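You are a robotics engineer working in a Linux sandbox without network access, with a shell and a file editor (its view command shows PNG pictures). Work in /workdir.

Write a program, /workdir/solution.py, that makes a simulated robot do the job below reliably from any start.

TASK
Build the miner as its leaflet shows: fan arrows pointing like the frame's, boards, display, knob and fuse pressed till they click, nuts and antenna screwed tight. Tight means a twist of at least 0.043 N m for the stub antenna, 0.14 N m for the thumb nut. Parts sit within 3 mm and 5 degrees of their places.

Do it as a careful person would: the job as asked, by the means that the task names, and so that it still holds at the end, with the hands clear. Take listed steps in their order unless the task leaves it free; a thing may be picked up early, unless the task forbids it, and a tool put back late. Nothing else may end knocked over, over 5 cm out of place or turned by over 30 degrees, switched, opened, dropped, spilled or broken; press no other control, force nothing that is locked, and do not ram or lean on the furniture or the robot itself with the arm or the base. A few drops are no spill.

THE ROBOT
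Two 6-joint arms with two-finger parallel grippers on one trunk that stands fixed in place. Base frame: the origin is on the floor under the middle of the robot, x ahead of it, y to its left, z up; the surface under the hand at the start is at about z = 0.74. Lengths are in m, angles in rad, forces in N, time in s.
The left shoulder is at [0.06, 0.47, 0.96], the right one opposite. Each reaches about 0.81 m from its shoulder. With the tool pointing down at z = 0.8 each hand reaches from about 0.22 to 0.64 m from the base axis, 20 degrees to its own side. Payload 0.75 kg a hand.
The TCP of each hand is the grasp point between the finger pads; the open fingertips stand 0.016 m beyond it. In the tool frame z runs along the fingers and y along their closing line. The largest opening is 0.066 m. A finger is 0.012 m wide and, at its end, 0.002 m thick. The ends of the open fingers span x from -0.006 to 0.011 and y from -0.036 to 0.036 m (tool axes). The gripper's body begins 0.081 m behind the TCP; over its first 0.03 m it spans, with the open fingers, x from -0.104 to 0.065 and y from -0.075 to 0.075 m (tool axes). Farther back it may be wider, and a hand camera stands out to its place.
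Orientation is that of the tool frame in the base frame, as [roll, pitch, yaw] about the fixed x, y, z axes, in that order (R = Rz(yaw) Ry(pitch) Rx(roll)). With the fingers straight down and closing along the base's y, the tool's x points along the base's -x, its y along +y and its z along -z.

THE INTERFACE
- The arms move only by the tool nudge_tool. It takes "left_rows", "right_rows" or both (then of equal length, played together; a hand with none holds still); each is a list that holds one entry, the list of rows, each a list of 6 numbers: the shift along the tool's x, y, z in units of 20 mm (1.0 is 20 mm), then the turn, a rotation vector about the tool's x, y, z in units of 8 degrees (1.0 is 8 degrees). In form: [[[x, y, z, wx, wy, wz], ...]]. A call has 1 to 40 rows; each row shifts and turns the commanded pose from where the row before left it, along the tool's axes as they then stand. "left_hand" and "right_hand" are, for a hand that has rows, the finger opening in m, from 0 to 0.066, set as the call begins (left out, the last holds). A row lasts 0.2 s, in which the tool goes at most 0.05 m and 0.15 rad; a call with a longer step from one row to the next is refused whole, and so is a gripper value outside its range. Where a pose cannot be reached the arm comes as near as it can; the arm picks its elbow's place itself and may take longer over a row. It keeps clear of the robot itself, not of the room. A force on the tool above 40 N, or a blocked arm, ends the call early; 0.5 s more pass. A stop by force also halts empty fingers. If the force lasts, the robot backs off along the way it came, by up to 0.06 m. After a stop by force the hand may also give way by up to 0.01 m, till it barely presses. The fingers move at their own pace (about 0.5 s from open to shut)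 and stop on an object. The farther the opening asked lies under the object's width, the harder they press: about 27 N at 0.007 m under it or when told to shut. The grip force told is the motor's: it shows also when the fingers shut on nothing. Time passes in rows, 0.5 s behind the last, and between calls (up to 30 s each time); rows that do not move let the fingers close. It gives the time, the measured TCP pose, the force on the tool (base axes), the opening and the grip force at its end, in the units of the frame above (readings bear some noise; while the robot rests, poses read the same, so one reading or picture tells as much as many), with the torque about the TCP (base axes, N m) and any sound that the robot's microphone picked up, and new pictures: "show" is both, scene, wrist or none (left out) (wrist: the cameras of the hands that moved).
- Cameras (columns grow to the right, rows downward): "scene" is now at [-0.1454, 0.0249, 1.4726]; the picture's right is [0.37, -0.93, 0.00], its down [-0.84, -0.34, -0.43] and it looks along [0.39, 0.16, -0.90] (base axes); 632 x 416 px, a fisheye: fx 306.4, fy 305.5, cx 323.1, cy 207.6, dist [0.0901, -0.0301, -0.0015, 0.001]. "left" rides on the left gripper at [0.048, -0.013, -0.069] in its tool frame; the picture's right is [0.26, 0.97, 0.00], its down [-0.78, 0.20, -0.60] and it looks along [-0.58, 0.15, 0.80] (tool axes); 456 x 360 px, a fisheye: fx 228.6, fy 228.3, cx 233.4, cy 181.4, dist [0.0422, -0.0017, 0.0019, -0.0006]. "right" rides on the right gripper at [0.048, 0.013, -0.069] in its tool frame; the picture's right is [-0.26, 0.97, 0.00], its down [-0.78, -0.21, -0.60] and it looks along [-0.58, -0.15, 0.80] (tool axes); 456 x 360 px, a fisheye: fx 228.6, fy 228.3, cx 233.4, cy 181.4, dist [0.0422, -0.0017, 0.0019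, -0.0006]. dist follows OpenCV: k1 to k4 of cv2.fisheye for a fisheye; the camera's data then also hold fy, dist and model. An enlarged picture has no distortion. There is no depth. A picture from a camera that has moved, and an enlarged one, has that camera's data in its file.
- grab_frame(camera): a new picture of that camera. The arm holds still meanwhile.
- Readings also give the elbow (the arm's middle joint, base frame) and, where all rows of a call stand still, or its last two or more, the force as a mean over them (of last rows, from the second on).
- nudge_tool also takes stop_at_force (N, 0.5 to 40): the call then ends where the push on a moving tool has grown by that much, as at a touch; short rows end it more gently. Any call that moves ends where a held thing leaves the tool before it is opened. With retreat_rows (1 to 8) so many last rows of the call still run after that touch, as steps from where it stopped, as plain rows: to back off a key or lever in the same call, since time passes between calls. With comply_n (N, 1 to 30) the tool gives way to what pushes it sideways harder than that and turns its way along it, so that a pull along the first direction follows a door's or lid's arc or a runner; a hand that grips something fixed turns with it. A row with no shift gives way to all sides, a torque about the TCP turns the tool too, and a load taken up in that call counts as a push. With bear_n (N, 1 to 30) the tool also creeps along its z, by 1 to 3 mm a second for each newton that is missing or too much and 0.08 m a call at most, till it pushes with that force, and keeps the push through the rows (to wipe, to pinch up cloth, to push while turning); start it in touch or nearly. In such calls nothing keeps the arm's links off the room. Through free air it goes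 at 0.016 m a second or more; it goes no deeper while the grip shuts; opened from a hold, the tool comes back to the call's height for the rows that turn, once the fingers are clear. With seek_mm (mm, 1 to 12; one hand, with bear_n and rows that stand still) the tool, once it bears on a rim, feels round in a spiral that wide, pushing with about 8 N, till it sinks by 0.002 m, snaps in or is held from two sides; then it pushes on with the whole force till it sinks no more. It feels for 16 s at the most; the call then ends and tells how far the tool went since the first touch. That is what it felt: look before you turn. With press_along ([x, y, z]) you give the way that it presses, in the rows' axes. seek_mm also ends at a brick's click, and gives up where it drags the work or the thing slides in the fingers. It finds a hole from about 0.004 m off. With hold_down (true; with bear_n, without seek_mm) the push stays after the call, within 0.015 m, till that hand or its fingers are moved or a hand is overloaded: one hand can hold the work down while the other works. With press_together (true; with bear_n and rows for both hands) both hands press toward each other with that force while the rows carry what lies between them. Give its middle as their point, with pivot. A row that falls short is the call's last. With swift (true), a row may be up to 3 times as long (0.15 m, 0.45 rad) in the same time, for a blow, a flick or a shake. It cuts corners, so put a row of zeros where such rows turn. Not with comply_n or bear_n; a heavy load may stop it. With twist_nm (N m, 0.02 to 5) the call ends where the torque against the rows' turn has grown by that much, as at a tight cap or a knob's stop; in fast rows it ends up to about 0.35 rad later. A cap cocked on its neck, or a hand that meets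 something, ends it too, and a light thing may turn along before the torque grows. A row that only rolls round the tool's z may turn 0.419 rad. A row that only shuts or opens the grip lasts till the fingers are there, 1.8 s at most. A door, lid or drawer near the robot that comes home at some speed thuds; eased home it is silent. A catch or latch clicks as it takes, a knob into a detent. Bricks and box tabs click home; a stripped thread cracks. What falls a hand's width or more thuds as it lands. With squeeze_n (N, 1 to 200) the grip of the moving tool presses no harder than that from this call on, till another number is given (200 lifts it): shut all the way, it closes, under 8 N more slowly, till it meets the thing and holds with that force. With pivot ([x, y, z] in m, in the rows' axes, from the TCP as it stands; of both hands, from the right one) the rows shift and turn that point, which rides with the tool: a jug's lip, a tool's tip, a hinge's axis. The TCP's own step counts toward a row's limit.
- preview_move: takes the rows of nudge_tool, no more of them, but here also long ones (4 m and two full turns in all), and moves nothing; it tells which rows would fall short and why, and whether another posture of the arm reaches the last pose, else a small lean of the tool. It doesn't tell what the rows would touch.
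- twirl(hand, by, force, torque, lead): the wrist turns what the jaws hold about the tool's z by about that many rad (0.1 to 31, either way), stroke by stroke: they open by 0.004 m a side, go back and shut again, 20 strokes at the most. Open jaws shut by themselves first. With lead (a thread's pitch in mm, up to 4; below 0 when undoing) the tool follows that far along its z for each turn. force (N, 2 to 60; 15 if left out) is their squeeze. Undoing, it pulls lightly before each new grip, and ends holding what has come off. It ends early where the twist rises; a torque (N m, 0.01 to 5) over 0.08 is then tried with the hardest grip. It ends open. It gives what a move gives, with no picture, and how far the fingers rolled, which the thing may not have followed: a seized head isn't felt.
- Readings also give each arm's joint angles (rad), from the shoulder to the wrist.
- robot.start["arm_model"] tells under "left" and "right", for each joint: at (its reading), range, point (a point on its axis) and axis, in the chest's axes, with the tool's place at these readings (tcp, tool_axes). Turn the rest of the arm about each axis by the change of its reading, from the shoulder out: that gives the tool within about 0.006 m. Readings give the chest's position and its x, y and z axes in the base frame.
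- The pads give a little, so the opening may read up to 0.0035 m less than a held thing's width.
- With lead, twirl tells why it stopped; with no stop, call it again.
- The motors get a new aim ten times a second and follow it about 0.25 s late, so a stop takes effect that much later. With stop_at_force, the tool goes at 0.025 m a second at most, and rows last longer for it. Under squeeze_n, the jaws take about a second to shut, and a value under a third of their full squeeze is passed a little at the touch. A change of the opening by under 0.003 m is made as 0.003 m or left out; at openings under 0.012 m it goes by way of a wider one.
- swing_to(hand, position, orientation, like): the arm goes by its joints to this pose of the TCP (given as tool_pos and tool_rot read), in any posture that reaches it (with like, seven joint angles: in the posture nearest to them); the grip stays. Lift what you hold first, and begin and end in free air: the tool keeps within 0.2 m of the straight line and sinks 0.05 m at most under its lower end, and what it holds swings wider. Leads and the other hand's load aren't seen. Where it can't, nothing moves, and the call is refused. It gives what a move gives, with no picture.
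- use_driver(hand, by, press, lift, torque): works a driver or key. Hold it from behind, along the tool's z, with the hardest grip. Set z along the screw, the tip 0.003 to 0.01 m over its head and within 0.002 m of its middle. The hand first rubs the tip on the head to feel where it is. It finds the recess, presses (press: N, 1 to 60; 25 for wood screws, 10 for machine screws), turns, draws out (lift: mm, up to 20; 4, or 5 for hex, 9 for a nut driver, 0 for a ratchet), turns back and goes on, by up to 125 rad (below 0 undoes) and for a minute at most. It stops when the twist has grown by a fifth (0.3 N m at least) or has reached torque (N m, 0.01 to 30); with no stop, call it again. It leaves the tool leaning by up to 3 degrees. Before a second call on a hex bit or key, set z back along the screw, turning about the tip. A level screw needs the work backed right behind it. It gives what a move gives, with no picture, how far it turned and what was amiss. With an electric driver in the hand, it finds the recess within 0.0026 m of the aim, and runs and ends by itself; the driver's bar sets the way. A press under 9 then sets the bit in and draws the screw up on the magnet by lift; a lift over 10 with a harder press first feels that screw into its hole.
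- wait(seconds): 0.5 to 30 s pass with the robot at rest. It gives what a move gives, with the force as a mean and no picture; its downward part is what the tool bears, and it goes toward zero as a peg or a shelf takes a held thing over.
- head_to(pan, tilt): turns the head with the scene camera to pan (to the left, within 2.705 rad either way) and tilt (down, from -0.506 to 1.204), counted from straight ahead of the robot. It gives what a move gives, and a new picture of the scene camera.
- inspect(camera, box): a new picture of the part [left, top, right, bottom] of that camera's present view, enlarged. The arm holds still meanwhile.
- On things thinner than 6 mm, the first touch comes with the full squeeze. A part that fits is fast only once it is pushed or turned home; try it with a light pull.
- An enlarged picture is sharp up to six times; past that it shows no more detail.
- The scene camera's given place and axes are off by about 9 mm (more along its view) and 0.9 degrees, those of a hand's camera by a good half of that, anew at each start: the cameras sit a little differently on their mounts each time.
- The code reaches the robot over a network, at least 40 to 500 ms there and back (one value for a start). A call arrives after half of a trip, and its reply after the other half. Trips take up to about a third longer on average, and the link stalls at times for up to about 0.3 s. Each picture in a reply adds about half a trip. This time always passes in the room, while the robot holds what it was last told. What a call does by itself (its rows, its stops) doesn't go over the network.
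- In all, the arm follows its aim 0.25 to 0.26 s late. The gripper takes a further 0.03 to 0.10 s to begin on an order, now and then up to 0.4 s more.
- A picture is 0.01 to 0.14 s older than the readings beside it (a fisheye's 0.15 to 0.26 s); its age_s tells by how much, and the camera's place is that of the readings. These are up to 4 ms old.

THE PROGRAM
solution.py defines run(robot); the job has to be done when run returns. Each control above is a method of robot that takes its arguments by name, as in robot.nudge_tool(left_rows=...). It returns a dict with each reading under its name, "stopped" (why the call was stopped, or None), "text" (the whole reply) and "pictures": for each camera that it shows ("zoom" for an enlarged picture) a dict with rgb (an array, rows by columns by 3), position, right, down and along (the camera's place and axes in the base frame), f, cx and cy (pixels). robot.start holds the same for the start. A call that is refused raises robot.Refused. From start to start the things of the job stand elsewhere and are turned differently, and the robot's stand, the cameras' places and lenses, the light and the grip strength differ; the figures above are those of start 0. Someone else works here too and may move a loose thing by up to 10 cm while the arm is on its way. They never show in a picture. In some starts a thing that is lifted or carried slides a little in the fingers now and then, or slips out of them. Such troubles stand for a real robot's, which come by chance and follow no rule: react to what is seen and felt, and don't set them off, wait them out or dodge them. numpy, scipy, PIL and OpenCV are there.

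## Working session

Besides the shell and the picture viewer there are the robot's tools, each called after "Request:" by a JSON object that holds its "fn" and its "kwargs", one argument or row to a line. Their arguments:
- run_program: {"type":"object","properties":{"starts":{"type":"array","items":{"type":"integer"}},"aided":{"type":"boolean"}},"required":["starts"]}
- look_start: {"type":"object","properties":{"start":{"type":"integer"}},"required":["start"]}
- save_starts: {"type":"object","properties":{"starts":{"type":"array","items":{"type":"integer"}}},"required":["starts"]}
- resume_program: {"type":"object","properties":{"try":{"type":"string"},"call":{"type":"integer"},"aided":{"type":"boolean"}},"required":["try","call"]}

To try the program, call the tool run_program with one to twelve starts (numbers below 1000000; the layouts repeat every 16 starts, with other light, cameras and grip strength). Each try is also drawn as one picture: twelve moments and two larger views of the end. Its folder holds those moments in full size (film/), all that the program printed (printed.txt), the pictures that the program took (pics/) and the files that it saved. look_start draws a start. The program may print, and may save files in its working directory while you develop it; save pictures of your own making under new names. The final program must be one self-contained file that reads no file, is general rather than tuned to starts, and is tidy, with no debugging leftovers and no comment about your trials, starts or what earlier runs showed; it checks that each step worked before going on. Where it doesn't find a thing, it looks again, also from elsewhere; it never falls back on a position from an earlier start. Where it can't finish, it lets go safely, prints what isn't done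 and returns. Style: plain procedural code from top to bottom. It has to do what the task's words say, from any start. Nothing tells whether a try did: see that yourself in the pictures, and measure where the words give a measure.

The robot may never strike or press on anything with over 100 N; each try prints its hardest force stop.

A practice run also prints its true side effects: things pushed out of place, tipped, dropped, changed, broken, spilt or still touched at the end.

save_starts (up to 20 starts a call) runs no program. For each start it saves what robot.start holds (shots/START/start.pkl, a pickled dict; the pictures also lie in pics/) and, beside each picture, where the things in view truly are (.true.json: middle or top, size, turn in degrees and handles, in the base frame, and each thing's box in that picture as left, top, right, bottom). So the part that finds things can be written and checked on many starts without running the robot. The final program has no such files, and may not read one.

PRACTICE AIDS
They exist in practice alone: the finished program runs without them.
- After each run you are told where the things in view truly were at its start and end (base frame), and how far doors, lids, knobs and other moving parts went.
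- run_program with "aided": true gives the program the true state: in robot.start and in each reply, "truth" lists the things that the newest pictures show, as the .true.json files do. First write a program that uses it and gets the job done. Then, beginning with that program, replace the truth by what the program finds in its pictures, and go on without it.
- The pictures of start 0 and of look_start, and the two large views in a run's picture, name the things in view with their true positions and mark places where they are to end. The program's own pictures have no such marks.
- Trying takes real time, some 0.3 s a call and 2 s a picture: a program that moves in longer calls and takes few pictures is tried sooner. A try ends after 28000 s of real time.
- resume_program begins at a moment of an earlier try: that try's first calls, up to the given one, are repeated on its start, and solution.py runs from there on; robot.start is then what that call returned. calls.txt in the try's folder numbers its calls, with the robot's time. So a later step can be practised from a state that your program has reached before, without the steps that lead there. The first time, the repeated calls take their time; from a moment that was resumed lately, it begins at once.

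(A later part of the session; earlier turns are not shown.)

```bash
cd /workdir && cat src/66_find.py src/68_stock.py; cat dev/sim.py dev/hooks.py dev/all2.sh dev/ev.sh
```

```text
# ---------------------------------------------------------------- finding things anywhere in a picture

PALETTE = {"mat": (105, 125, 100), "black": (40, 41, 40), "grey": (85, 88, 80), "white": (190, 190, 172),
           "green": (34, 80, 48), "teal": (35, 85, 71), "blue": (35, 60, 115), "gold": (144, 109, 38),
           "yellow": (226, 192, 24), "orange": (170, 90, 43), "red": (126, 50, 45)}
SHADES = list(PALETTE)
ALIKE = np.eye(len(SHADES))
for pair in (("black", "grey"), ("grey", "white"), ("green", "teal"), ("green", "black"), ("blue", "black"),
             ("gold", "yellow"), ("gold", "orange"), ("gold", "white"), ("red", "white")):
    ALIKE[SHADES.index(pair[0]), SHADES.index(pair[1])] = 0.6 if "grey" in pair or "yellow" in pair else 0.3
ALIKE = np.maximum(ALIKE, ALIKE.T)


def chroma(rgb):
    light = np.log(np.asarray(rgb, np.float32) + 4)
    return light[..., ::2] - light[..., 1:2]


def shades(rgb):
    """The number of the palette's colour that each colour is nearest to."""
    c = chroma(rgb)
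    off = np.stack([((c - chroma(colour)) ** 2).sum(-1) for colour in PALETTE.values()], axis=-1)
    off[..., 0] *= 1.6
    off[..., [1, 3]] = np.inf
    nearest, light = off.argmin(-1), rgb.max(-1)
    neutral = (nearest == 2) | ((nearest == 0) & ((light < 42) | (light > 185)))
    return np.where(neutral, 1 + (light > 58) + (light > 122), nearest).astype(np.uint8)


def brush(shot, mm):
    return np.ones((int(mm / shot.grain) | 1,) * 2, np.uint8)


def sort_colours(shot):
    """Names the colour of each pixel, taking the green mat as the measure for the light, and marks the backdrop."""
    rgb = cv2.GaussianBlur(shot.rgb.astype(np.float32), (0, 0), 0.9)
    uv = np.argwhere(np.ones(shot.size // 6)) * 6
    x, y, _ = on_level(shot, uv, TABLE).T
    table = rgb[tuple(uv[(x > 0.25) & (x < 0.62) & (np.abs(y) < 0.62)].T[::-1])]
    if len(table) > 100:
        greenness = -chroma(table).sum(1)
        rgb *= MAT / np.median(table[greenness >= np.percentile(greenness, 55)], axis=0).clip(10)
    shot.shades = np.vstack([shades(rows) for rows in np.array_split(rgb, 24)])
    shot.grain = grain(shot, on_level(shot, shot.size / 2, TABLE)[0])
    pale = np.isin(shot.shades, [SHADES.index("white"), SHADES.index("red")]).astype(np.uint8)
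    cv2.drawContours(pale, cv2.findContours(pale, cv2.RETR_EXTERNAL, cv2.CHAIN_APPROX_SIMPLE)[0], -1, 1, -1)
    shot.backdrop = cv2.dilate(cv2.erode(pale, brush(shot, 120), borderValue=0), brush(shot, 128)) > 0
    return shot


def cover(shot, scene, wanted=None):
    """A mask of what a scene covers, or of its solids that may show in one of the `wanted` shades."""
    mask = np.zeros(shot.size[::-1], np.uint8)
    for m, T in scene:
        for s in m.solids:
            points = np.vstack([np.linspace(s.starts, s.ends, 12).reshape(-1, 3)] if m is STAND else [s.corners])
            points = apply(T, points)[apply(inv(shot.T) @ T, points)[:, 2] > 0.02]
            if len(points) and (wanted is None or (not s.clear and ALIKE[shades(s.colour), wanted].max() > 0.5)):
                cv2.fillConvexPoly(mask, cv2.convexHull(np.round(np.clip(pixels(shot, points), -2e4, 2e4)).astype(np.int32)), 1)
    return cv2.dilate(mask, brush(shot, 6)) > 0


def pixel_grid(shot, m, T, count, margin=0.0):
    corners = pixels(shot, apply(T, m.outline + margin * MM * np.sign(m.outline - m.middle) * (1, 1, 0)))
    low, high = np.clip(corners.min(0), 0, shot.size - 1), np.clip(corners.max(0), 0, shot.size - 1)
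    step = max(1, int(np.sqrt(np.prod(high - low) / count)))
    return np.mgrid[int(low[0]):int(high[0]) + 1:step, int(low[1]):int(high[1]) + 1:step].reshape(2, -1).T


def likeness(shot, m, T, known):
    """How well the colours fit a thing, how much of it is in sight, and how much of its surroundings is mat."""
    uv = pixel_grid(shot, m, T, 5000, 10)
    _, colour, owner = cast([(m, T), *known], shot, uv.astype(float))
    seen, own = shot.shades[uv[:, 1], uv[:, 0]], owner == 0
    expected = shades(colour[own])
    agree = [ALIKE[s, seen[own][expected == s]].mean() for s in np.unique(expected)]
    weights = np.sqrt([np.sum(expected == s) for s in np.unique(expected)])
    whole = np.sum(cast([(m, T)], shot, uv.astype(float))[2] == 0)
    return (weights @ agree / (weights.sum() + 1e-9), own.sum() / (whole + 1e-9),
            (np.sum(seen[owner < 0] == 0) + 10) / (np.sum(owner < 0) + 10))


def fits_better(shot, m, first, second, known):
    """Whether the second of two poses fits better in those pixels where they would look different."""
    uv = pixel_grid(shot, m, first, 12000)
    (_, a, own_a), (_, b, own_b) = (cast([(m, T), *known], shot, uv.astype(float)) for T in (first, second))
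    change = tones(b) - tones(a)
    differ = (norm(change) > 0.15) & (own_a <= 0) & (own_b <= 0)
    if differ.sum() < 4:
        return False
    seen, change = shot.tones[uv[differ, 1], uv[differ, 0]], change[differ]
    return np.sum((seen - seen.mean(0)) * (change - change.mean(0))) > 0


def seeds(shot, look, known):
    """Pixels about which there is much of a thing's colour that no known thing accounts for."""
    wanted = [SHADES.index(name) for name in look.shades]
    mask = np.isin(shot.shades, wanted) & ~cover(shot, known, wanted) & ~shot.backdrop
    k = max(1, int(look.patch / shot.grain / 8))
    small = cv2.resize(np.dstack([mask, shot.shades == 0]).astype(np.float32), None, fx=1 / k, fy=1 / k, interpolation=cv2.INTER_AREA)
    width = look.patch / shot.grain / k
    density = cv2.GaussianBlur(small[..., 0], (0, 0), 0.4 * width)
    mat = cv2.GaussianBlur(small[..., 1], (0, 0), width + 6 / shot.grain / k)
    peaks = np.argwhere((density >= cv2.dilate(density, np.ones((int(width) | 1,) * 2))) & (density > look.least) & (mat > 0.03))
    peaks = peaks[np.argsort(-(np.minimum(density, 3 * look.least) * mat)[tuple(peaks.T)])]
    uv = (peaks[:, ::-1] + 0.5) * k - 0.5
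    x, y, _ = on_level(shot, uv, TABLE + look.anchor[2] * MM).T
    return uv[(x > 0.15) & (x < 0.82) & (np.abs(y) < 0.66)][:6 + 2 * look.count]


def looseness(look):
    return spread((8, 8, 1 + look.tipping / 2), (0.5 + look.tipping, 0.5 + look.tipping, 8))


def slid(shot, look, T, reach, known):
    """The best pose, with its score, that a thing gets by sliding up to `reach` millimetres at its height."""
    small = coarse(shot, T[:3, 3], look.size / 45)
    for score, found in slide(look.model, T, small, int(reach / grain(small, T[:3, 3])) + 2, known):
        ray = found[:3, 3] - shot.T[:3, 3]
        return score, shifted(found, ray * (T[2, 3] - found[2, 3]) / ray[2])
    return 0.0, T


def judged(shot, look, prior, known):
    """The pose near `prior` that fits the picture's edges, with a mark for edges, colours and surroundings."""
    found = Record(T=prior)
    for pixel in (look.size / 45, look.size / 45, look.size / 90, 0.3, 0.3):
        found = snap(look.model, found.T, coarse(shot, prior[:3, 3], pixel), prior, looseness(look), 4, known, count=400)
    ray, sunk = found.T[:3, 3] - shot.T[:3, 3], TABLE - apply(found.T, look.model.corners)[:, 2].min()
    found.T = shifted(found.T, ray * max(sunk, 0) / ray[2])
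    found.colours, found.in_sight, found.on_mat = likeness(shot, look.model, found.T, known)
    found.mark = np.sqrt(found.score * found.colours) * min(found.in_sight / 0.3, 0.75 + found.in_sight / 4, found.on_mat / 0.25)
    return found


def best_pose(shot, look, uv, known):
    """The pose of a thing that best explains the picture about a pixel."""
    place, tries = on_level(shot, uv, TABLE + look.anchor[2] * MM)[0], []
    for rest in look.rests:
        for yaw in np.arange(0, look.sweep, 15) * DEG:
            T = pose((*place[:2], TABLE), rz(yaw)) @ at(*-np.array(look.anchor) * (1, 1, 0)) @ rest
            tries.append((*slid(shot, look, T, look.reach, known), rest))
    small = coarse(shot, place, look.size / 45)
    tries = [(snap(look.model, T, small, T, looseness(look), 6, known, count=300).score, T, rest)
             for _, T, rest in sorted(tries, key=lambda t: -t[0])[:8]]
    found, rest = max(((judged(shot, look, T, known), rest) for _, T, rest in sorted(tries, key=lambda t: -t[0])[:3]),
                      key=lambda t: t[0].mark)
    if look.sweep == 360 and found.mark > 0.35:
        half_turn = inv(rest) @ at(R=rz(np.pi)) @ rest
        turned = judged(shot, look, slid(shot, look, found.T @ half_turn, 10, known)[1], known)
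        close = abs(turned.mark - found.mark) < 0.1
        if fits_better(shot, look.model, found.T, turned.T, known) if close else turned.mark > found.mark:
            return turned
    return found


def search(shot, look, known, count):
    """Up to `count` poses of a sort of thing in a picture whose colours have been sorted."""
    poses = []
    for found in sorted((best_pose(shot, look, uv, known) for uv in seeds(shot, look, known)), key=lambda f: -f.mark):
        if found.mark > 0.3: log('   seen', look.name, mmdeg(gap(pose(), found.T))[:3], round(heading(found.T) / DEG), round(tilt(found.T) / DEG), np.round([found.mark, found.score, found.colours, found.in_sight, found.on_mat], 2))  #D
        inside = distances(apply(found.T, look.model.middle), known + [(look.model, T) for T in poses]) < -1 * MM
        if found.mark > look.enough and len(poses) < count and not inside:
            poses.append(found.T)
    return poses


RACKED = {"board rack": (BOARD_RACK, [("hash board", at(0, y + 0.7, 5, rx(2.8 * DEG))) for y in (-36, 0, 36)]),
          "panel rack": (PANEL_RACK, [("fan guard", at(0, y, 5)) for y in (-42, -14)] + [("side panel", at(0, y, 5)) for y in (14, 42)])}


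def filled(name):
    rack, parts = RACKED[name]
    return model(rack.solids + [s for part, T in parts for s in placed(KINDS[part].model, T)])


def looks_of(name, m, names, patch, least, anchor, reach, sweep=360, rests=None, tipping=0, count=1, enough=0.55):
    """How to find a thing: patches of the shades `names`, `patch` millimetres wide, lie within `reach` of its point `anchor`."""
    rests = rests or (KINDS[name].rests if name in KINDS else (pose(),))
    return Record(name=name, model=m, shades=names.split(), patch=patch, least=least, anchor=anchor, reach=reach, sweep=sweep,
                  rests=rests, tipping=tipping, count=count, enough=enough, size=norm(m.high - m.low) / MM)


LOOKS = {look.name: look for look in (
    looks_of("frame", FRAME, "green", 60, 0.08, (0, 0, 8), 30, enough=0.45),
    looks_of("board rack", filled("board rack"), "gold", 110, 0.008, (0, 0, 66), 40, enough=0.38),
    looks_of("panel rack", filled("panel rack"), "teal", 80, 0.04, (0, 28, 80), 20, enough=0.38),
    looks_of("deck", DECK, "white grey", 90, 0.2, (0, 0, 8), 35, rests=(at(z=6),), tipping=7),
    looks_of("fan", FAN, "white", 45, 0.15, (0, 0, 45), 25, count=2),
    looks_of("control board", CONTROL, "red", 40, 0.15, (0, 0, 5), 14, rests=(at(z=3),), tipping=10),
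    looks_of("holder", HOLDER, "orange", 70, 0.3, (0, 0, 4), 25, enough=0.6),
    looks_of("deck cradle", DECK_CRADLE, "orange", 70, 0.15, (0, 0, 3), 40, 180),
    looks_of("control cradle", CONTROL_CRADLE, "orange", 30, 0.2, (0, 0, 5), 14, 180),
    looks_of("bus bar", BAR, "orange", 30, 0.12, (0, 0, 6), 20, 180, count=2),
    looks_of("display", DISPLAY, "blue", 24, 0.06, (0, 0, 7), 10),
    looks_of("thumb nut", NUT, "gold", 18, 0.15, (0, 0, 9), 9, 1, count=2),
    looks_of("fuse", FUSE, "yellow gold", 14, 0.1, (0, 0, 8), 14, rests=(FUSE_FLAT, at(z=6), at(z=3.5, R=rx(20 * DEG)))),
    looks_of("antenna", ANTENNA, "black grey", 24, 0.15, (0, 0, 28), 22, 1),
    looks_of("knob", KNOB, "black grey white", 14, 0.2, (0, 0, 6), 12, 1, enough=0.62))}
FALLEN_LOOKS = {look.name: look for look in (
    looks_of("fan", FAN, "white", 45, 0.1, (0, 0, 30), 35, rests=(pose(), *KINDS["fan"].falls[:2]), tipping=4, count=2),
    looks_of("fan guard", GRILLE, "white grey", 50, 0.2, (0, 0, 2), 30, rests=KINDS["fan guard"].falls, tipping=6, enough=0.45),
    looks_of("hash board", BOARD, "grey black blue", 60, 0.3, (0, 0, 11), 40, rests=KINDS["hash board"].falls, tipping=9, enough=0.45),
    looks_of("bus bar", BAR, "orange", 30, 0.08, (0, 0, 8), 20, 180, (pose(), KINDS["bus bar"].falls[0]), 2, 2),
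    looks_of("display", DISPLAY, "blue", 24, 0.06, (0, 0, 7), 10, rests=(DISPLAY_AT_REST, *KINDS["display"].falls), tipping=2),
    looks_of("antenna", ANTENNA, "black grey", 24, 0.15, (0, 0, 15), 30, rests=(pose(), *KINDS["antenna"].falls)))}


# ---------------------------------------------------------------- keeping track of what lies where

def new_thing(name, T):
    k = KINDS.get(name)
    return Record(name=name, kind=k, model=(k or LOOKS[name]).model, T=on_table(k, T) if k else T, state="loose",
                  on_frame=pose(), rack=None, place=0, refits=0, tumbled=False)


DECK_TOP = TABLE + 86 * MM


def on_table(k, T):
    """The pose in which a thing seen at T rests on the bare table or deck, or T itself if it lies on something else."""
    for rest, turned, level in product(k.rests + k.falls, k.turns[:2], (TABLE, DECK_TOP)):
        upright = T @ inv(rest @ turned)
        if tilt(upright) < 3 * DEG and abs(upright[2, 3] - level) < 4 * MM:
            return pose((*upright[:2, 3], level), rz(heading(upright))) @ rest @ turned
    return T


def loose(job, name):
    return [t for t in job.things if t.name == name and t.state == "loose"]


def fitted(job, name):
    return [t for t in job.things if t.name == name and t.state == "fitted"]


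def racked(job, rack):
    """The parts that stand in a rack, or in the frame."""
    return [t for t in job.things if t.rack is rack]


def miner(job):
    return [t for frame in fitted(job, "frame") for t in [frame] + racked(job, frame)]


def lacking(job, name):
    """How many things of a sort have not been found."""
    return (LOOKS[name].count if name in LOOKS else len(KINDS[name].seats)) - sum(t.name == name for t in job.things)


def forget(job, thing):
    job.things = [t for t in job.things if t is not thing]


def lose(job, thing):
    forget(job, thing)
    job.lost.append(thing.name)


def in_view(job, skip=()):
    return [(STAND, pose())] + hands(job) + known_things(job, skip)


def look_for(job, name):
    """How to find a thing. One that has been lost may also have toppled."""
    return FALLEN_LOOKS.get(name, LOOKS.get(name)) if name in job.lost else LOOKS.get(name)


def check_known(job, shot):
    """Follows the loose things that have shifted a little, and forgets those that have gone."""
    for thing in [t for t in job.things if t.state == "loose" and look_for(job, t.name) and not t.rack]:
        look, known = look_for(job, thing.name), in_view(job, [thing])
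        found = judged(shot, look, slid(shot, look, thing.T, 12, known)[1], known)
        shift = norm(pixels(shot, apply(found.T, look.model.outline)) - pixels(shot, apply(thing.T, look.model.outline))).mean()
        if found.mark > look.enough and shift * shot.grain > 5 and look.sweep > 1:
            thing.T = new_thing(thing.name, found.T).T
< truncated lines 277-364 >
...trange = cv2.morphologyEx(table & ~mat & ~hidden & 1, cv2.MORPH_OPEN, np.ones((3, 3)))
    job.scenery, job.strange = [], []
    for contour in cv2.findContours(strange, cv2.RETR_EXTERNAL, cv2.CHAIN_APPROX_SIMPLE)[0]:
        points = places[contour[:, 0, 1], contour[:, 0, 0], :2].astype(np.float32)
        if points[:, 0].max() > 0.78:
            leaflet = cv2.mean(red, cv2.drawContours(np.zeros_like(red), [contour], 0, 1, -1))[0] < 0.1
            job.scenery += walls(cv2.approxPolyDP(cv2.convexHull(points), 0.008, True)[:, 0], leaflet)
        else:
            (x, y), (length, width), angle = cv2.minAreaRect(points / np.float32(MM))
            job.scenery.append((model([box(WHITE, -length / 2, length / 2, -width / 2, width / 2, 0, 12)]), at(x, y, TABLE / MM, rz(angle * DEG))))
            job.strange.append((x * MM, y * MM, TABLE))
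    blind = raised(pose(places[::5, ::5][(table & hidden)[::5, ::5] > 0]), 8)[:, :3, 3]
    job.blind = blind[(distances(blind, obstacles(job)) > 8 * MM) & (np.abs(blind[:, 0] - 0.5) < 0.25)]


def survey(job):
    """Parks the arms and brings the list of things up to date by the head's camera."""
    park(job)
    shot = sort_colours(panorama(job))
    groups = [[rack] + racked(job, rack) for rack in racks(job)]
    for group in filter(None, groups + [miner(job)]):
        check_group(job, shot, group)
    check_known(job, shot)
    add_missing(job, shot)
    map_the_rest(job, shot)
    job.surveyed = True
    log_survey(job, shot)  #D


def look_around(job, name):
    """Looks with the hands' cameras where the head sees badly, till no thing of this sort is lacking."""
    likely = job.strange + [apply(T, KINDS[name].model.middle) for T, _ in (niches(job, KINDS[name]) if name in KINDS else ())]
    places = np.array([*np.repeat(np.reshape(likely, (-1, 3)), 20, axis=0), *job.blind])
    while len(places) and lacking(job, name):
        near = norm(places[:, None] - places) < 0.1
        near = near[near.sum(1).argmax()]
        points, places = np.unique(places[near], axis=0), places[~near]
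        arm = job.arms[int(points[:, 1].mean() < 0)]
        watch(job, arm, points[::len(points) // 8 + 1], [other(job, arm).q], 70, (0.22, 0.27, 0.33))
        shot = shoot(job, arm.eye, points, 70)
        if shot:
            add_missing(job, sort_colours(shot))
            log_survey(job, shot)  #D



def shows_arrow(job, eye, fan, T):
    """Whether a camera sees the dark arrow on top of a fan that is taken to be at T; None if it cannot see that side."""
    side = np.moveaxis(np.mgrid[-6:7, -9:10, 60:61], 0, -1)[:, :, 0] * MM
    facing = unit(eye_pose(eye)[:3, 3] - apply(T, side[6, 9])) @ T[:3, 2] > 0.25
    shot = shoot(job, eye, apply(T, FAN.outline)) if facing else None
    if shot is None:
        return None
    known = in_view(job, [fan])
    T = fit(FAN, T, spread(3, 2), shot, 8, known).T
    uv = np.clip(pixels(shot, apply(T, side)), 0, shot.size - 1)
    if (cast([(FAN, T), *known], shot, uv.reshape(-1, 2))[2] != 0).mean() > 0.2:
        return None
    light = shot.rgb[uv[..., 1].astype(int), uv[..., 0].astype(int)].mean((0, 2))
    log('  arrow?', eye.name, T[:3, 2], light.round()); show('arrow', shot, [(FAN, T)])  #D
    return light[6:13].min() < 0.75 * min(light[:3].mean(), light[-3:].mean())


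def find_arrow(job, fan):
    """Finds out on which of its four sides a fan that has tumbled has its arrow."""
    arm, unseen = job.arms[int(fan.T[1, 3] < 0)], []
    for T in sorted(fan.T @ FAN_ROLLS, key=lambda T: T[:3, 2] @ (1, 0, -2)):
        shown = shows_arrow(job, job.head, fan, T)
        if shown is None and T[2, 2] > -0.5:
            watch(job, arm, apply(T, np.array([(0, y, 56) for y in (-8, 0, 8)]) * MM), [other(job, arm).q], 40)
            shown = shows_arrow(job, arm.eye, fan, T)
        if shown:
            unseen = [T]
            break
        unseen += [T] * (shown is None)
    fan.T, fan.tumbled = (unseen or [fan.T])[-1], False

"""offline plan simulation; env SEED varies the arms' errors, DROPS=n tries n falls of each part"""
exec(open('/workdir/dev/off.py').read())
import copy
OUT=[]; SEED=int(os.environ.get('SEED',0)); DROPS=int(os.environ.get('DROPS',0))
def survey(job): job.surveyed=True
def look_around(job,name): pass
def stage(*a): pass
def learn_errors(*a): pass
def draw_rack(job,plan,shift): r=plan.thing.rack; move_group([r]+racked(job,r),shifted(r.T,shift)); OUT.append('draw')
def lean(T): return round(np.arccos(np.clip(-T[2,2],-1,1))/DEG)
def carry_out(job,p):
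    if not np.isfinite(p.cost): raise Trouble('inf plan')
    t,k=p.thing,p.thing.kind; job.surveyed=False
    tag=t.name.split()[-1][:4]+p.arm.name[0].upper()
    if p.action is shove: t.T=shifted(t.T,p.shift*6/7); OUT.append(f'SHOVE{tag}'); return
    p.arm.held=None; t.rack=None
    if p.action is fit_part:
        b=fitted(job,k.base)[0]; s=k.seats[p.place]@p.turned; t.T,t.on_frame,t.state,t.place,t.rack=b.T@s,b.on_frame@s,'fitted',p.place,miner(job)[0]
        if p.cost>6: OUT.append(f'{tag}{p.cost:.0f}')
    elif p.action is hand_over:
        a=other(job,p.arm); a.held,a.grasp,t.state=t,p.next_grasp,'held'; OUT.append(f'HAND{tag}{p.cost:.0f}/r{p.room/MM:.0f}/z{p.meeting[2,3]:.2f}')
    else:
        t.T,t.state=p.spot,'loose'; OUT.append(f'>{tag}{p.cost:.0f}')
def why(job,t):
    k=t.kind; out=[]
    named=[('stand',(STAND,pose()))]+[('scen',x) for x in job.scenery]+[(o.name,(o.model,o.T)) for o in job.things if o is not t]
    for arm in job.arms:
        T=((t.T@k.turns)[:,None]@k.grasps).reshape(-1,4,4); W=np.tile(k.widths,len(k.turns)); c0=strain(arm,T); c=np.maximum(c0,strain(arm,raised(T,clearance(t)))); ok=np.flatnonzero(np.isfinite(c))
        if not len(ok): out.append(f'{arm.name[0]}:reach{np.isfinite(c0).sum()}'); continue
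        r=[hand_room(arm,T[i],least_opening(W[i]),[x for _,x in named]) for i in ok]; i=ok[np.argmax(r)]
        n=min([('table',[])]+[(n,[x]) for n,x in named],key=lambda a:hand_room(arm,T[i],least_opening(W[i]),a[1]))[0]
        out.append(f'{arm.name[0]}:{len(ok)} room{max(r)/MM:.1f} {n} lean{lean(T[i])}'+(f' seat{seat_options(job,arm,t).min():.0f}' if k.base else ''))
    return f'@{(t.T[:2,3]/MM).round()} '+', '.join(out)
def clone(job):
    memo={id(x):x for t in job.things for x in (t.model,t.kind)}; memo.update({id(m):m for m,_ in job.scenery})
    return copy.deepcopy(job,memo)
def fit_one(job,k):
    n=len(free_seats(job,k))
    for _ in range(7):
        if len(free_seats(job,k))<n: return True
        try: carry_out(job,next_plan(job,k.name))
        except Trouble as e: break
    OUT.append('FAIL['+k.name+(' '+why(job,loose(job,k.name)[0])+']' if loose(job,k.name) else ' unseen]'))
    t=([a.held for a in job.arms if a.held] or loose(job,k.name) or [None])[0]
    for a in job.arms: a.held=None
    if t is None: t=new_thing(k.name,pose()); job.things.append(t)
    n=free_seats(job,k)[0]; b=fitted(job,k.base)[0]; t.T,t.on_frame,t.state,t.place,t.rack=b.T@k.seats[n],b.on_frame@k.seats[n],'fitted',n,miner(job)[0]
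def drop(job,k,rng):
    t=loose(job,k.name)[0]; table=table_map(obstacles(job,[t]))
    for _ in range(200):
        p=t.T[:2,3]+rng.uniform(0,1)*(miner(job)[0].T[:2,3]-t.T[:2,3])+rng.normal(0,.03,2); rests=k.rests+k.falls; r=rng.integers(len(rests))
        T=pose((*p,TABLE),rz(rng.uniform(0,6.3)))@rests[r]
        if footprint_room(table,k.model,T[None])[0]>2*MM: t.T,t.rack=T,None; job.things=[x for x in job.things if x is t or x.kind is not k or x.state=='fitted']; return r
def prepared(L,rng):
    job=Record(**pickle.load(open(f'/tmp/off/job{L}.pkl','rb')))
    for t in job.things:
        t.tumbled=False
        if t.kind: t.kind=KINDS[t.name]; t.model=t.kind.model
    for a in job.arms: a.failed=Counter(); a.offsets=rng.normal(0,1.5*DEG,6)*(SEED>0); a.grasp=0
    frame=loose(job,'frame')[0]; F=[t for t in pickle.load(open('/workdir/dev/truth.pkl','rb'))[L%16] if t['name']=='miner frame'][0]
    A=pose(np.r_[F['centre'][:2],TABLE]-frame.T[:3,3]+np.r_[rng.normal(0,.005,2),0]*(SEED>0))
    for t in job.things: t.T=A@t.T
    job.scenery=[(m,A@T) for m,T in job.scenery]; job.surveyed=True; job.mark=0; job.calibration=np.zeros(45)
    return job,frame
if __name__=='__main__' and len(sys.argv)>1:
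  for L in map(int,sys.argv[1:]):
    rng=np.random.default_rng(L+100*SEED); job,frame=prepared(L,rng); OUT.clear(); t0=time.time()
    try: set_up_frame(job)
    except Trouble as e: OUT.append('FAIL frame '+why(job,frame)); frame.T=pose((.3,-.02,TABLE)); job.things=[t for t in job.things if t is frame or not t.kind or t.rack or norm(t.T[:2,3]-(.3,-.02))>.12]
    frame.state='fitted'; f=frame.T
    for k in list(KINDS.values())[1:]:
        for _ in range(DROPS if k.rests+k.falls and loose(job,k.name) else 0):
            j=clone(job); mark=len(OUT); t1=time.time(); r=drop(j,k,rng); fit_one(j,k); print('drop',k.name,r,L,round(time.time()-t1),'s',' '.join(OUT[mark:]),flush=True); del OUT[mark:]
        while free_seats(job,k): fit_one(job,k)
    print(L,round(time.time()-t0),'s',(f[:2,3]/MM).round(),round(heading(f)/DEG),' '.join(OUT),flush=True)

# ======== development aids (not part of the final program)
import pickle, time, os, sys
np.set_printoptions(precision=2, suppress=True, linewidth=220)
LOG = open('log.txt', 'w', buffering=1); T_REAL = time.time(); NPIC = [0]
def log(*a): print(f'[{time.time()-T_REAL:4.0f}]', *a, file=LOG)
def mmdeg(s): return np.r_[s[:3] / MM, s[3:] / DEG].round(2)
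def called(job, control, arguments, reply):
    job.calls = getattr(job, 'calls', 0) + 1; job.reply = reply
    extra = [l for l in reply['text'].split('\n') if l and not l.startswith(("stops so far", "clock", 'left_', 'right_', 'chest', 'head', 'left joints', 'right joints'))]
    if 'left the' in (reply['stopped'] or ''): log('  HAND at', [(a.name, tool(a)[:3, 3].round(3), round(a.opening, 1), a.held and a.held.name, a.held and a.held.T[:3, 3].round(3)) for a in job.arms if a.name in reply['stopped']])
    if (reply['stopped'] or extra) and control not in ('inspect', 'head_to'): log('  call', job.calls, control, reply['stopped'], ' | '.join(e for e in extra if e[-25:] not in (reply['stopped'] or ''))[:300])
def checkpoint(job, name):
    d = {k: v for k, v in vars(job).items() if k not in ('robot', 'reply')}
    pickle.dump(d, open(f'cp_{name}.pkl', 'wb')); log('checkpoint', name, 'call', job.calls)
def restore(robot, path):
    job = Record(**pickle.load(open(path, 'rb'))); job.robot = robot; take_readings(job, robot.start); return job
def gam(im, g=0.65): return (255 * (im / 255.) ** g).astype(np.uint8)
def overlay(shot, items, k=2, others=()):
    im = cv2.resize(gam(shot.rgb), None, fx=k, fy=k, interpolation=cv2.INTER_CUBIC)
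    for n, (m, T) in enumerate(items):
        e = edge_samples(m, T, shot, [x for j, x in enumerate(items) if j != n] + list(others), 700)
        for u, v in (e.uv + 0.5) * k - 0.5: cv2.circle(im, (int(round(u * 16)), int(round(v * 16))), 9, [(255, 0, 255), (0, 255, 255), (255, 0, 0), (0, 80, 255)][n % 4], -1, cv2.LINE_AA, 4)
    return im
def show(name, shot, items=(), others=()):
    if shot is None: return
    NPIC[0] += 1; cv2.imwrite(f'o{NPIC[0]:03d}_{name}.jpg', overlay(shot, items, 1.5, others)[..., ::-1])
def keep(name, shot, **kw):
    if shot is None: return
    NPIC[0] += 1
    pickle.dump(dict(picture=dict(rgb=shot.rgb, f=shot.f, cx=shot.centre[0], cy=shot.centre[1]), T=shot.T, eye=shot.eye.name, **kw), open(f's{NPIC[0]:03d}_{name}.pkl', 'wb'))
TRACE=[]
def trace(job, arm, *a):
    TRACE.append((arm.name, arm.q.copy(), arm.aim.copy(), *a))
def dump_trace(): pickle.dump(TRACE, open('trace.pkl','wb'))
def true_things(job, layout=0):
    tr=pickle.load(open('/workdir/dev/truth.pkl','rb'))[layout]
    out=[(t['name'],pose((*t['centre'][:2],t['foot_top_z'][0]),rz(t['yaw']*DEG))) for t in tr]
    A=landmark(job,0)@inv(out[0][1])
    return [(n,A@T) for n,T in out]
def log_locate(job, shots, items, terms, around):
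    for j, it in enumerate(items):
        log('    locate', j, mmdeg(it.step), ' '.join(f'{s.eye.name[0]}:{t.found.score:.2f}/{t.found.count}/w{t.weight:.1f}' for s, t in zip(shots, terms[j::len(items)])))
    ims=[]
    for k, s in enumerate(shots):
        ims.append(overlay(s, [(t.item.model, t.found.T) for t in terms[k*len(items):(k+1)*len(items)]], 632 / s.size[0], list(around) + hands(job)))
    NPIC[0] += 1; cv2.imwrite(f'o{NPIC[0]:03d}_c{job.calls}.jpg', np.hstack(ims)[..., ::-1])
    pickle.dump(dict(shots=[dict(picture=dict(rgb=s.rgb, f=s.f, cx=s.centre[0], cy=s.centre[1]), T=s.T, eye=s.eye.name) for s in shots],
        items=[(NAME_OF.get(len(i.model.corners)), i.T, i.step) for i in items], around=[(NAME_OF.get(len(m.corners)), T) for m, T in around], hands=[(a.side, a.opening, tool(a)) for a in job.arms]), open(f's{NPIC[0]:03d}.pkl', 'wb'))
NAME_OF={len(k.model.corners):k.name for k in KINDS.values()}
def stage(job, name, work=None):
    job.work = work; checkpoint(job, f'{job.calls:04d}_{name}')
def restore(robot, path):
    job = Record(**pickle.load(open(glob.glob('/workdir/runs/'+path)[0], 'rb'))); job.robot = robot; take_readings(job, robot.start)
    for t in job.things:
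        if t.kind: t.kind = KINDS[t.name]; t.model = t.kind.model
    return job
import glob
def guarded(f):
    def run(robot):
        try: f(robot)
        except Exception:
            import traceback; t = traceback.format_exc().split('\n'); log('ERROR', ' < '.join(l.strip().split(', ',1)[1] for l in t[::-1] if l.startswith('  File')), '::', t[-2]); print(t[-2])
    return run
def log_survey(job, shot):
    log('  survey lacking', [n for n in LOOKS if lacking(job, n)], 'scenery', len(job.scenery), 'strange', len(job.strange), 'blind', len(job.blind))
    NPIC[0] += 1; im = overlay(shot, known_things(job), 1)
    for m, T in job.scenery:
        for a, b in zip(pixels(shot, apply(T, m.starts)), pixels(shot, apply(T, m.ends))): cv2.line(im, tuple(map(int, a)), tuple(map(int, b)), (255, 255, 0), 2)
    for p in pixels(shot, job.blind): cv2.circle(im, tuple(map(int, p)), 3, (255, 255, 255), -1)
    cv2.imwrite(f'o{NPIC[0]:03d}_survey.jpg', (im[130:880, 200:2200] if shot.size[0] > 1000 else im)[..., ::-1])
    cv2.imwrite(f'p{NPIC[0]:03d}.jpg', shot.rgb[..., ::-1], [cv2.IMWRITE_JPEG_QUALITY, 97]); pickle.dump(dict(f=shot.f, cx=shot.centre[0], cy=shot.centre[1], T=shot.T), open(f'p{NPIC[0]:03d}.pkl', 'wb'))
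#!/bin/bash
# all2.sh script items...: one process per item, two at a time
export OMP_NUM_THREADS=1 OPENBLAS_NUM_THREADS=1
s=$1; shift; echo $@ | xargs -P2 -n1 python3 /workdir/dev/$s 2>&1
#!/bin/bash
# ev.sh RUN: one line of events per start
for d in /workdir/runs/$1*; do echo "== $(basename $d) L$(( ${d##*start} % 16 )) $(tail -1 $d/log.txt | cut -c1-6) fitted $(grep -c FITTED $d/log.txt) pokes $(grep -c poked $d/log.txt)"
grep -E "TROUBLE|ERROR|DRAW|REFUSED|gone|stopped|thud|crack|STUCK|HAND" $d/log.txt | sed -E 's/ +/ /g; s/; the commanded pose.*//; s/line [0-9]+, in //g' | cut -c1-${2:-190}; done
```

```bash
cd /workdir && sed -n 60,165p src/68_stock.py; cat src/55_motion.py
```

```text
def check_known(job, shot):
    """Follows the loose things that have shifted a little, and forgets those that have gone."""
    for thing in [t for t in job.things if t.state == "loose" and look_for(job, t.name) and not t.rack]:
        look, known = look_for(job, thing.name), in_view(job, [thing])
        found = judged(shot, look, slid(shot, look, thing.T, 12, known)[1], known)
        shift = norm(pixels(shot, apply(found.T, look.model.outline)) - pixels(shot, apply(thing.T, look.model.outline))).mean()
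        if found.mark > look.enough and shift * shot.grain > 5 and look.sweep > 1:
            thing.T = new_thing(thing.name, found.T).T
        elif found.mark > look.enough and shift * shot.grain > 5:
            thing.T = pose((*found.T[:2, 3], thing.T[2, 3]), thing.T[:3, :3])
        elif found.mark < 0.6 * look.enough and likeness(shot, look.model, thing.T, known)[1] > 0.6:
            log('  gone', thing.name, found.mark)  #D
            forget(job, thing)


def move_group(group, T):
    """Takes over a new pose of the first of some things that stand together on the table."""
    change = pose((*T[:2, 3], 0), rz(heading(T) - heading(group[0].T))) @ pose((*-group[0].T[:2, 3], 0))
    for thing in group:
        thing.T = change @ thing.T


def check_group(job, shot, group):
    """Follows things that stand together, as the miner's or a rack's do, if they have been pushed elsewhere."""
    origin, known = group[0].T, in_view(job, group)
    look = looks_of("", model([s for t in group for s in placed(t.model, inv(origin) @ t.T)]), "", 0, 0, (0, 0, 0), 120, enough=0.42)
    found = judged(shot, look, slid(shot, look, origin, 12, known)[1], known)
    if found.mark < look.enough:
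        found = max(found, best_pose(shot, look, pixels(shot, origin[:3, 3]), known), key=lambda f: f.mark)
    log('  group', group[0].name, mmdeg(gap(origin, found.T)), found.mark)  #D
    if found.mark > 0.3 and norm(apply(found.T, look.model.outline) - apply(origin, look.model.outline)).max() > 6 * MM:
        move_group(group, found.T)
        job.doubt = 10


def racks(job):
    return [t for t in job.things if t.state == "fixed"]


def niches(job, k):
    """The empty places in the racks and in the miner that a part of this sort can drop into, each with its rack."""
    places = [(rack.T @ T, rack) for rack in racks(job) for name, T in RACKED[rack.name][1] if name == k.name]
    places += [(raised(base.T @ seat, 3 * bool(k.push or k.twist)), miner(job)[0]) for base in fitted(job, k.base) for seat in k.seats]
    return [(T, rack) for T, rack in places if all(norm((t.T - T)[:3, 3]) > 8 * MM for t in job.things if t.kind is k)]


def check_niches(job, shot, k):
    for T, rack in niches(job, k):
        found = fit(k.model, T, spread(2, 1.5), shot, 5, in_view(job))
        log('   niche', k.name, mmdeg(gap(T, found.T)), round(found.score, 2), found.count)  #D
        if lacking(job, k.name) and found.score > 0.45 and found.count > 60 and norm((found.T - T)[:3, 3]) < 6 * MM:
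            job.things.append(new_thing(k.name, T))
            job.things[-1].rack = rack


def add_missing(job, shot):
    for k in KINDS.values():
        if k.base and lacking(job, k.name) and (k.name in job.lost or not k.rests):
            check_niches(job, shot, k)
    for name in dict.fromkeys([*LOOKS, *job.lost]):
        look = look_for(job, name)
        for T in search(shot, look, in_view(job), lacking(job, name)) if look and lacking(job, name) else ():
            job.things.append(new_thing(name, T))
            job.things[-1].tumbled = name in job.lost
            if name in RACKED:
                unpack(job, job.things[-1])


def unpack(job, rack):
    """Takes a rack apart into itself and the parts that stand in it."""
    rack.model, parts = RACKED[rack.name]
    rack.T, rack.state = pose((*rack.T[:2, 3], TABLE), rz(heading(rack.T))), "fixed"
    for name, T in parts:
        job.things.append(new_thing(name, rack.T @ T))
        job.things[-1].rack = rack


def walls(outline, leaflet):
    """Tall boxes behind those sides of an outline that face the robot. The leaflet leans back; stacked cartons may jut out."""
    boxes = []
    for a, b in zip(outline, np.roll(outline, -1, axis=0)):
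        length, along = norm(b - a) / MM, unit(b - a)
        if length > 30 and along[1] < -0.6:
            boxes.append((model([box(WHITE, 0, length, 0 if leaflet else -8, 120, 0, 280)]),
                          pose((*a, TABLE), rz(np.arctan2(along[1], along[0])) @ rx(-18 * DEG * leaflet))))
    return boxes


def map_the_rest(job, shot):
    """Puts boxes round whatever else stands on the mat, and notes the places that the picture does not make clear."""
    places = np.moveaxis(np.mgrid[0.2:0.84:0.004, -0.66:0.66:0.004, TABLE:TABLE + 0.5][..., 0], 0, -1)
    uv = pixels(shot, places).astype(np.float32)
    mat, red, hidden = (cv2.remap(mask.astype(np.uint8), uv, None, cv2.INTER_NEAREST)
                        for mask in (shot.shades == 0, shot.shades == SHADES.index("red"), cover(shot, in_view(job))))
    table = cv2.fillConvexPoly(np.zeros_like(mat), cv2.convexHull(cv2.findNonZero(cv2.erode(mat, np.ones((5, 5))))), 1)
    strange = cv2.morphologyEx(table & ~mat & ~hidden & 1, cv2.MORPH_OPEN, np.ones((3, 3)))
    job.scenery, job.strange = [], []
    for contour in cv2.findContours(strange, cv2.RETR_EXTERNAL, cv2.CHAIN_APPROX_SIMPLE)[0]:
        points = places[contour[:, 0, 1], contour[:, 0, 0], :2].astype(np.float32)
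        if points[:, 0].max() > 0.78:
            leaflet = cv2.mean(red, cv2.drawContours(np.zeros_like(red), [contour], 0, 1, -1))[0] < 0.1
            job.scenery += walls(cv2.approxPolyDP(cv2.convexHull(points), 0.008, True)[:, 0], leaflet)
        else:
            (x, y), (length, width), angle = cv2.minAreaRect(points / np.float32(MM))
            job.scenery.append((model([box(WHITE, -length / 2, length / 2, -width / 2, width / 2, 0, 12)]), at(x, y, TABLE / MM, rz(angle * DEG))))
# ---------------------------------------------------------------- talking to the robot

def read_pose(reply, name):
    return pose(reply[name + "_tool_pos"], Rotation.from_euler("xyz", reply[name + "_tool_rot"]).as_matrix())


def take_readings(job, reply):
    for arm in job.arms:
        told = np.delete(reply[arm.name + "_joint angles"], 2)
        solved = joints_for(arm.side, read_pose(reply, arm.name))
        arm.q = solved if np.abs(solved - told).max() < 1.0 * DEG else told
        arm.opening = reply[arm.name + "_opening"] / MM
        arm.squeeze = reply[arm.name + "_finger_force"]
        arm.force = np.array(reply[arm.name + "_contact_force"])
        arm.twist = reply[arm.name + "_torque"][2]


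def call(job, control, **arguments):
    reply = getattr(job.robot, control)(**arguments)
    called(job, control, arguments, reply)  #D
    if control != "inspect":
        take_readings(job, reply)
        job.clicks += "snap" in reply["text"] or "click" in reply["text"]
        for arm in job.arms if reply["stopped"] else ():
            lose_aim(arm)
    return reply


def tool(arm):
    return true_tool(arm, arm.q)


def other(job, arm):
    return job.arms[arm is job.arms[0]]


# ---------------------------------------------------------------- moving an arm

def on_grid(T):
    """A pose as the robot stores it, so that the commanded pose can be followed without drift."""
    angles = np.round(Rotation.from_matrix(T[:3, :3]).as_euler("xyz"), 3)
    return np.round(T[:3, 3], 4), angles


def aim_pose(arm, aim):
    p, angles = on_grid(tool_at(arm.side, aim))
    return pose(p, Rotation.from_euler("xyz", angles).as_matrix())


def rows_to(A, B):
    step = gap(A, B)
    n = int(max(norm(step[:3]) / 0.048, norm(step[3:]) / 0.145)) + 1
    rows = []
    for k in range(n):
        R = moved(A, step * k / n)[:3, :3]
        rows.append(np.r_[R.T @ step[:3] / 0.02, R.T @ step[3:] / (8 * DEG)] / n)
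    return rows


def play(job, arm, aims, rest=1, opening=None, **options):
    """Commands the joint angles `aims`, a row each, and then stands still for `rest` rows."""
    rows = []
    for aim in aims:
        rows += rows_to(aim_pose(arm, arm.aim), aim_pose(arm, aim))
        arm.aim = aim
    rows += [np.zeros(6)] * rest
    if opening is not None:
        options[arm.name + "_hand"] = float(np.clip(opening, 0, 66)) * MM
    while rows:
        reply = call(job, "nudge_tool", **{arm.name + "_rows": [np.array(rows[:40]).tolist()]}, **options)
        rows = rows[40:]
        if reply["stopped"]:
            break
    return reply


def lose_aim(arm):
    """After the robot has moved the command by itself, it is known only from the readings."""
    arm.goal, arm.lead, arm.sure = arm.q.copy(), np.zeros(6), False
    arm.aim = arm.goal - sag(arm.side, arm.goal)


def lead_to(arm, q):
    """The command for the next posture, which lies ahead of it by the joints' sag and friction."""
    arm.lead = np.clip(arm.lead + 3 * (q - arm.goal), -PLAY, PLAY)
    arm.goal = q
    return q - sag(arm.side, q) + arm.lead


def check_move(job, mover, reply):
    """Raises Trouble if a hand has lost its load, or if something has held up the arm that moved."""
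    stop = reply["stopped"] or ""
    for arm in job.arms:
        if arm.held and (arm.opening < max(arm.width - 6, 0.35) or ("left the" in stop and "(%s" % other(job, arm).name not in stop)):
            thing, arm.held = arm.held, None
            lose(job, thing)
            raise Trouble("the %s has slipped from the %s hand" % (thing.name, arm.name))
    if (stop and "left the" not in stop) or norm((tool(mover) - true_tool(mover, mover.goal))[:3, 3]) > 30 * MM:
        lose_aim(mover)
        raise Trouble("something is in the way of the %s arm" % mover.name)


def glide(job, arm, q):
    """Goes straight to a posture by the joints, which is exact and also makes the commanded pose known."""
    aim = lead_to(arm, q)
    p, angles = on_grid(tool_at(arm.side, aim))
    try:
        reply = call(job, "swing_to", hand=arm.name, position=p.tolist(), orientation=angles.tolist(),
                     like=np.insert(aim, 2, 0).tolist())
        if not reply["stopped"]:
            arm.aim, arm.sure = aim, True
    except job.robot.Refused as e:
        log('  REFUSED', e)  #D
        reply = play(job, arm, np.linspace(arm.aim, aim, int(np.abs(aim - arm.aim).max() / 0.13) + 2)[1:])
    check_move(job, arm, reply)


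def follow(job, arm, path, calm=False, **options):
    """Takes the joints through a path of postures.

    With `calm` the command falls back at the end, so that the arm does not creep on while pictures are taken."""
    aims = [lead_to(arm, q) for q in path]
    if calm:
        aims += [aims[-1]] * 3 + [aims[-1] - 0.8 * arm.lead]
        arm.lead = 0.2 * arm.lead
    check_move(job, arm, play(job, arm, aims, **options))


def eased(n):
    t = np.arange(1, n + 1) / n
    return t - 0.8 * np.sin(2 * np.pi * t) / (2 * np.pi)


def straight(arm, start, T, pace):
    """The postures of a straight line between two tool poses, about `pace` millimetres apart."""
    step = gap(start, T)
    n = int(max(norm(step[:3]) / (pace * MM), norm(step[3:]) / min(0.08, pace * DEG))) + 1
    return posture(arm, np.array([moved(start, t * step) for t in eased(n)]))


def line(job, arm, *stations, pace=8, **options):
    """Goes in straight lines through some tool poses."""
    path = np.vstack([straight(arm, A, B, pace) for A, B in zip((true_tool(arm, arm.goal), *stations), stations)])
    if leeway(arm, path).min() < -0.1:
        raise Trouble("a straight move leaves the arm's reach")
    follow(job, arm, path, **options)


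def set_fingers(job, arm, opening, rows=4, **options):
    return play(job, arm, [], rest=rows, opening=opening, **options)


def nudge(job, arm, shift):
    glide(job, arm, posture(arm, shifted(true_tool(arm, arm.goal), shift * MM)))


def lack(arm, T, points):
    """How far some points of the tool are beside, and how far over, where they would be at the pose T, in millimetres."""
    error = (apply(tool(arm), points) - apply(T, points)) / MM
    return norm(error[:, :2]).max(), error[:, 2].mean()


def arrive(job, arm, T, points, within):
    """Comes down to the tool pose T, again and again, till the readings put `points` where they belong.

    Each stroke turns every joint through its friction in the same way, so what it lacks repeats and can be learnt."""
    down = posture(arm, T) - posture(arm, raised(T, 9))
    way = np.where((down < -0.1 * DEG) & (np.arange(6) != 1), -1, 1)
    stroke = way * np.maximum(way * down, LEAST_STROKE)
    for k in range(10):
        q = posture(arm, moved(T, arm.bias))
        glide(job, arm, q - stroke)
        glide(job, arm, q)
        aside, over = lack(arm, T, points)
        log('    arrive', k, round(over, 1), round(aside, 1))  #D
        if aside < within * (1 + 0.1 * k) and abs(over) < 1.2:
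            return
        if k and max(aside, over) > 12:
            raise Trouble("something is in the way of the %s hand" % arm.name)
        arm.bias = np.clip(arm.bias + max(1 / (k + 1), 0.3) * gap(tool(arm), T), -MOST_BIAS, MOST_BIAS)


def bear(job, arm, q, force, **options):
    """Commands the posture q and as much beyond it as the joints give way when the tool pushes with `force`."""
    reached = tool_at(arm.side, q + np.vstack([np.zeros(6), 1e-5 * np.eye(6)]))
    tips = carried(reached, FINGERTIPS[None, :3, 3])[:, 0]
    torque = (tips[1:] - tips[0]) @ force / 1e-5
    aim = q - sag(arm.side, q) + torque / STIFFNESS + np.clip(torque / STIFFNESS, -PLAY, PLAY)
    return play(job, arm, arm.aim + eased(3)[:, None] * (aim - arm.aim), **options)
```

```bash
cd /workdir && cat > /tmp/t5.py <<'EOF'
import sys; sys.argv=sys.argv[:1]
exec(open('/workdir/dev/sim.py').read())
import matplotlib
EOF
python3 -c "import matplotlib; print(matplotlib.__version__)"; cat dev/off.py dev/env.py; cat src/30_models.py | sed -n 1,143p | grep -nE "^(GUARD|GRILLE|BOARD|PANEL|BAR|FINGERTIPS|BOARD_RACK|PANEL_RACK|FRAME) ?=" ; cat dev/t_drop.py
```

```text
"""offline job from a saved panorama"""
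import sys,os
os.makedirs('/tmp/off',exist_ok=True); os.chdir('/tmp/off')
exec(open('/workdir/dev/env.py').read().replace("if not l.rstrip().endswith('#D')",""))
exec(open('/workdir/dev/hooks.py').read())
LINES=[]
def log(*a): LINES.append(' '.join(map(str,a)))
def offline(S):
    job=Record(**load(f'06[23]_start{S}/cp_*pan.pkl')); job.lost=[]; d=load(f'06[23]_start{S}/s001_pan.pkl'); s=sort_colours(make_shot(d['picture'],d['T']))
    add_missing(job,s); map_the_rest(job,s); NPIC[0]=S-1; log_survey(job,s); return job,s
import sys,glob,pickle,time,numpy as np,cv2
exec(''.join(l for f in sorted(glob.glob('/workdir/src/*.py')) for l in open(f) if not l.rstrip().endswith('#D')))
np.set_printoptions(precision=2, suppress=True, linewidth=200)
def mmdeg(s): return np.r_[s[:3] / MM, s[3:] / DEG].round(2)
def load(p): return pickle.load(open(glob.glob('/workdir/runs/'+p)[0],'rb'))
def old_panorama(L, F=1500.):
    d=glob.glob(f'/workdir/runs/00[67]_start{L}')[0]; ps=[pickle.load(open(d+f'/t{i}.pkl','rb'))['pictures']['zoom'] for i in range(8)]
    lo=np.min([(-p['cx']*F/p['f'],-p['cy']*F/p['f']) for p in ps],0); hi=np.max([((631-p['cx'])*F/p['f'],(631-p['cy'])*F/p['f']) for p in ps],0)
    size=(hi-lo).astype(int); out=np.zeros((size[1],size[0],3),np.uint8)
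    for p in ps:
        s=F/p['f']; M=np.array([[s,0,-p['cx']*s-lo[0]],[0,s,-p['cy']*s-lo[1]]])
        cv2.warpAffine(p['rgb'],M,tuple(map(int,size)),out,cv2.INTER_LINEAR,cv2.BORDER_TRANSPARENT)
    return make_shot(dict(rgb=out,f=F,cx=-lo[0],cy=-lo[1]),camera_pose(ps[0])),ps
55:FRAME = frame_model()
68:GUARD = model([box(SILVER, -32.5, 32.5, -1.25, 1.25, 0, 69)])
69:GRILLE = model(GUARD.solids + [spot((MAT, SILVER)[n % 2], 0, 31.3, s * (1.25 + 0.02 * n), radius, "xzy")
71:PANEL = model([box(GLASS, -60, 60, -1.5, 1.5, 0, 76.9, clear=True), box(TEAL, -52, 52, -1.6, 1.6, 70, 77)])
83:BOARD = board_model()
84:BAR = model([prism(COPPER, rounded(30, 6, 1.5), 0, 8)] + [spot(DARK, x, 0, 8, 2.4) for x in (-22, 0, 22)])
131:PANEL_RACK = rack_model(68, 58, 24, [(-42, 33.4, 1.6), (-14, 33.4, 1.6), (14, 60.9, 1.8), (42, 60.9, 1.8)])
132:BOARD_RACK = rack_model(59.4, 52, 28, [(y, 52.3, 1.2) for y in (-36, 0, 36)])

def drop(job, thing, rng):
    plan = easiest_pick(job, thing); arm = plan.arm
    pick(job, plan)
    spots = table_spots(np.arange(0.27, 0.6, 0.02), np.arange(-0.5, 0.5, 0.02), 8)
    room = footprint_room(table_map(obstacles(job)), thing.model, spots)
    T = raised(spots, rng.uniform(50, 130)) @ inv(arm.grip)
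    cost = strain(arm, T) - np.minimum(room, 70 * MM) / (10 * MM) + rng.uniform(0, 1, len(T))
    n = cost.argmin()
    travel(job, arm, posture(arm, shifted(T[n], (0, arm.side * 0.03, 0))), pace=1.0)
    arm.held = None; forget(job, thing)
    follow(job, arm, posture(arm, np.array([shifted(T[n], (0, arm.side * s, 0)) for s in (0.025, 0.015, 0, -0.015, -0.02)])), opening=arm.width + 8)
    s = norm(thing.model.high - thing.model.low) / MM / 2
    job.scenery.append((model([box(WHITE, -s, s, -s, s, 0, 20)]), spots[n]))
    log('DROPPED', thing.name, T[n][:3, 3]); job.dropped.append((thing.name, T[n][:3, 3]))

def run(robot):
    job = new_job(robot); job.dropped = []
    persevere(job, get_ready)
    persevere(job, set_up_frame)
    rng = np.random.default_rng(int(os.getcwd().split('start')[-1]))
    for name in ('hash board', 'fan guard', 'fan', 'deck', 'control board', 'hash board', 'side panel', 'bus bar', 'fan', 'thumb nut', 'display', 'knob', 'antenna', 'fuse', 'thumb nut', 'bus bar'):
        for thing in loose(job, name):
            try:
                drop(job, thing, rng); break
            except Trouble as t:
                log('TROUBLE', t); get_clear(job)
    park(job)
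    shot = panorama(job); keep('pan', shot); cv2.imwrite('pan.jpg', shot.rgb[..., ::-1])
    pickle.dump(job.robot.wait(seconds=0.5).get('truth'), open('truth.pkl', 'wb')); job.calls += 1
    stage(job, 'dropped')
run = guarded(run)Traceback (most recent call last):
  File "<string>", line 1, in <module>
    import matplotlib; print(matplotlib.__version__)
    ^^^^^^^^^^^^^^^^^
ModuleNotFoundError: No module named 'matplotlib'
```

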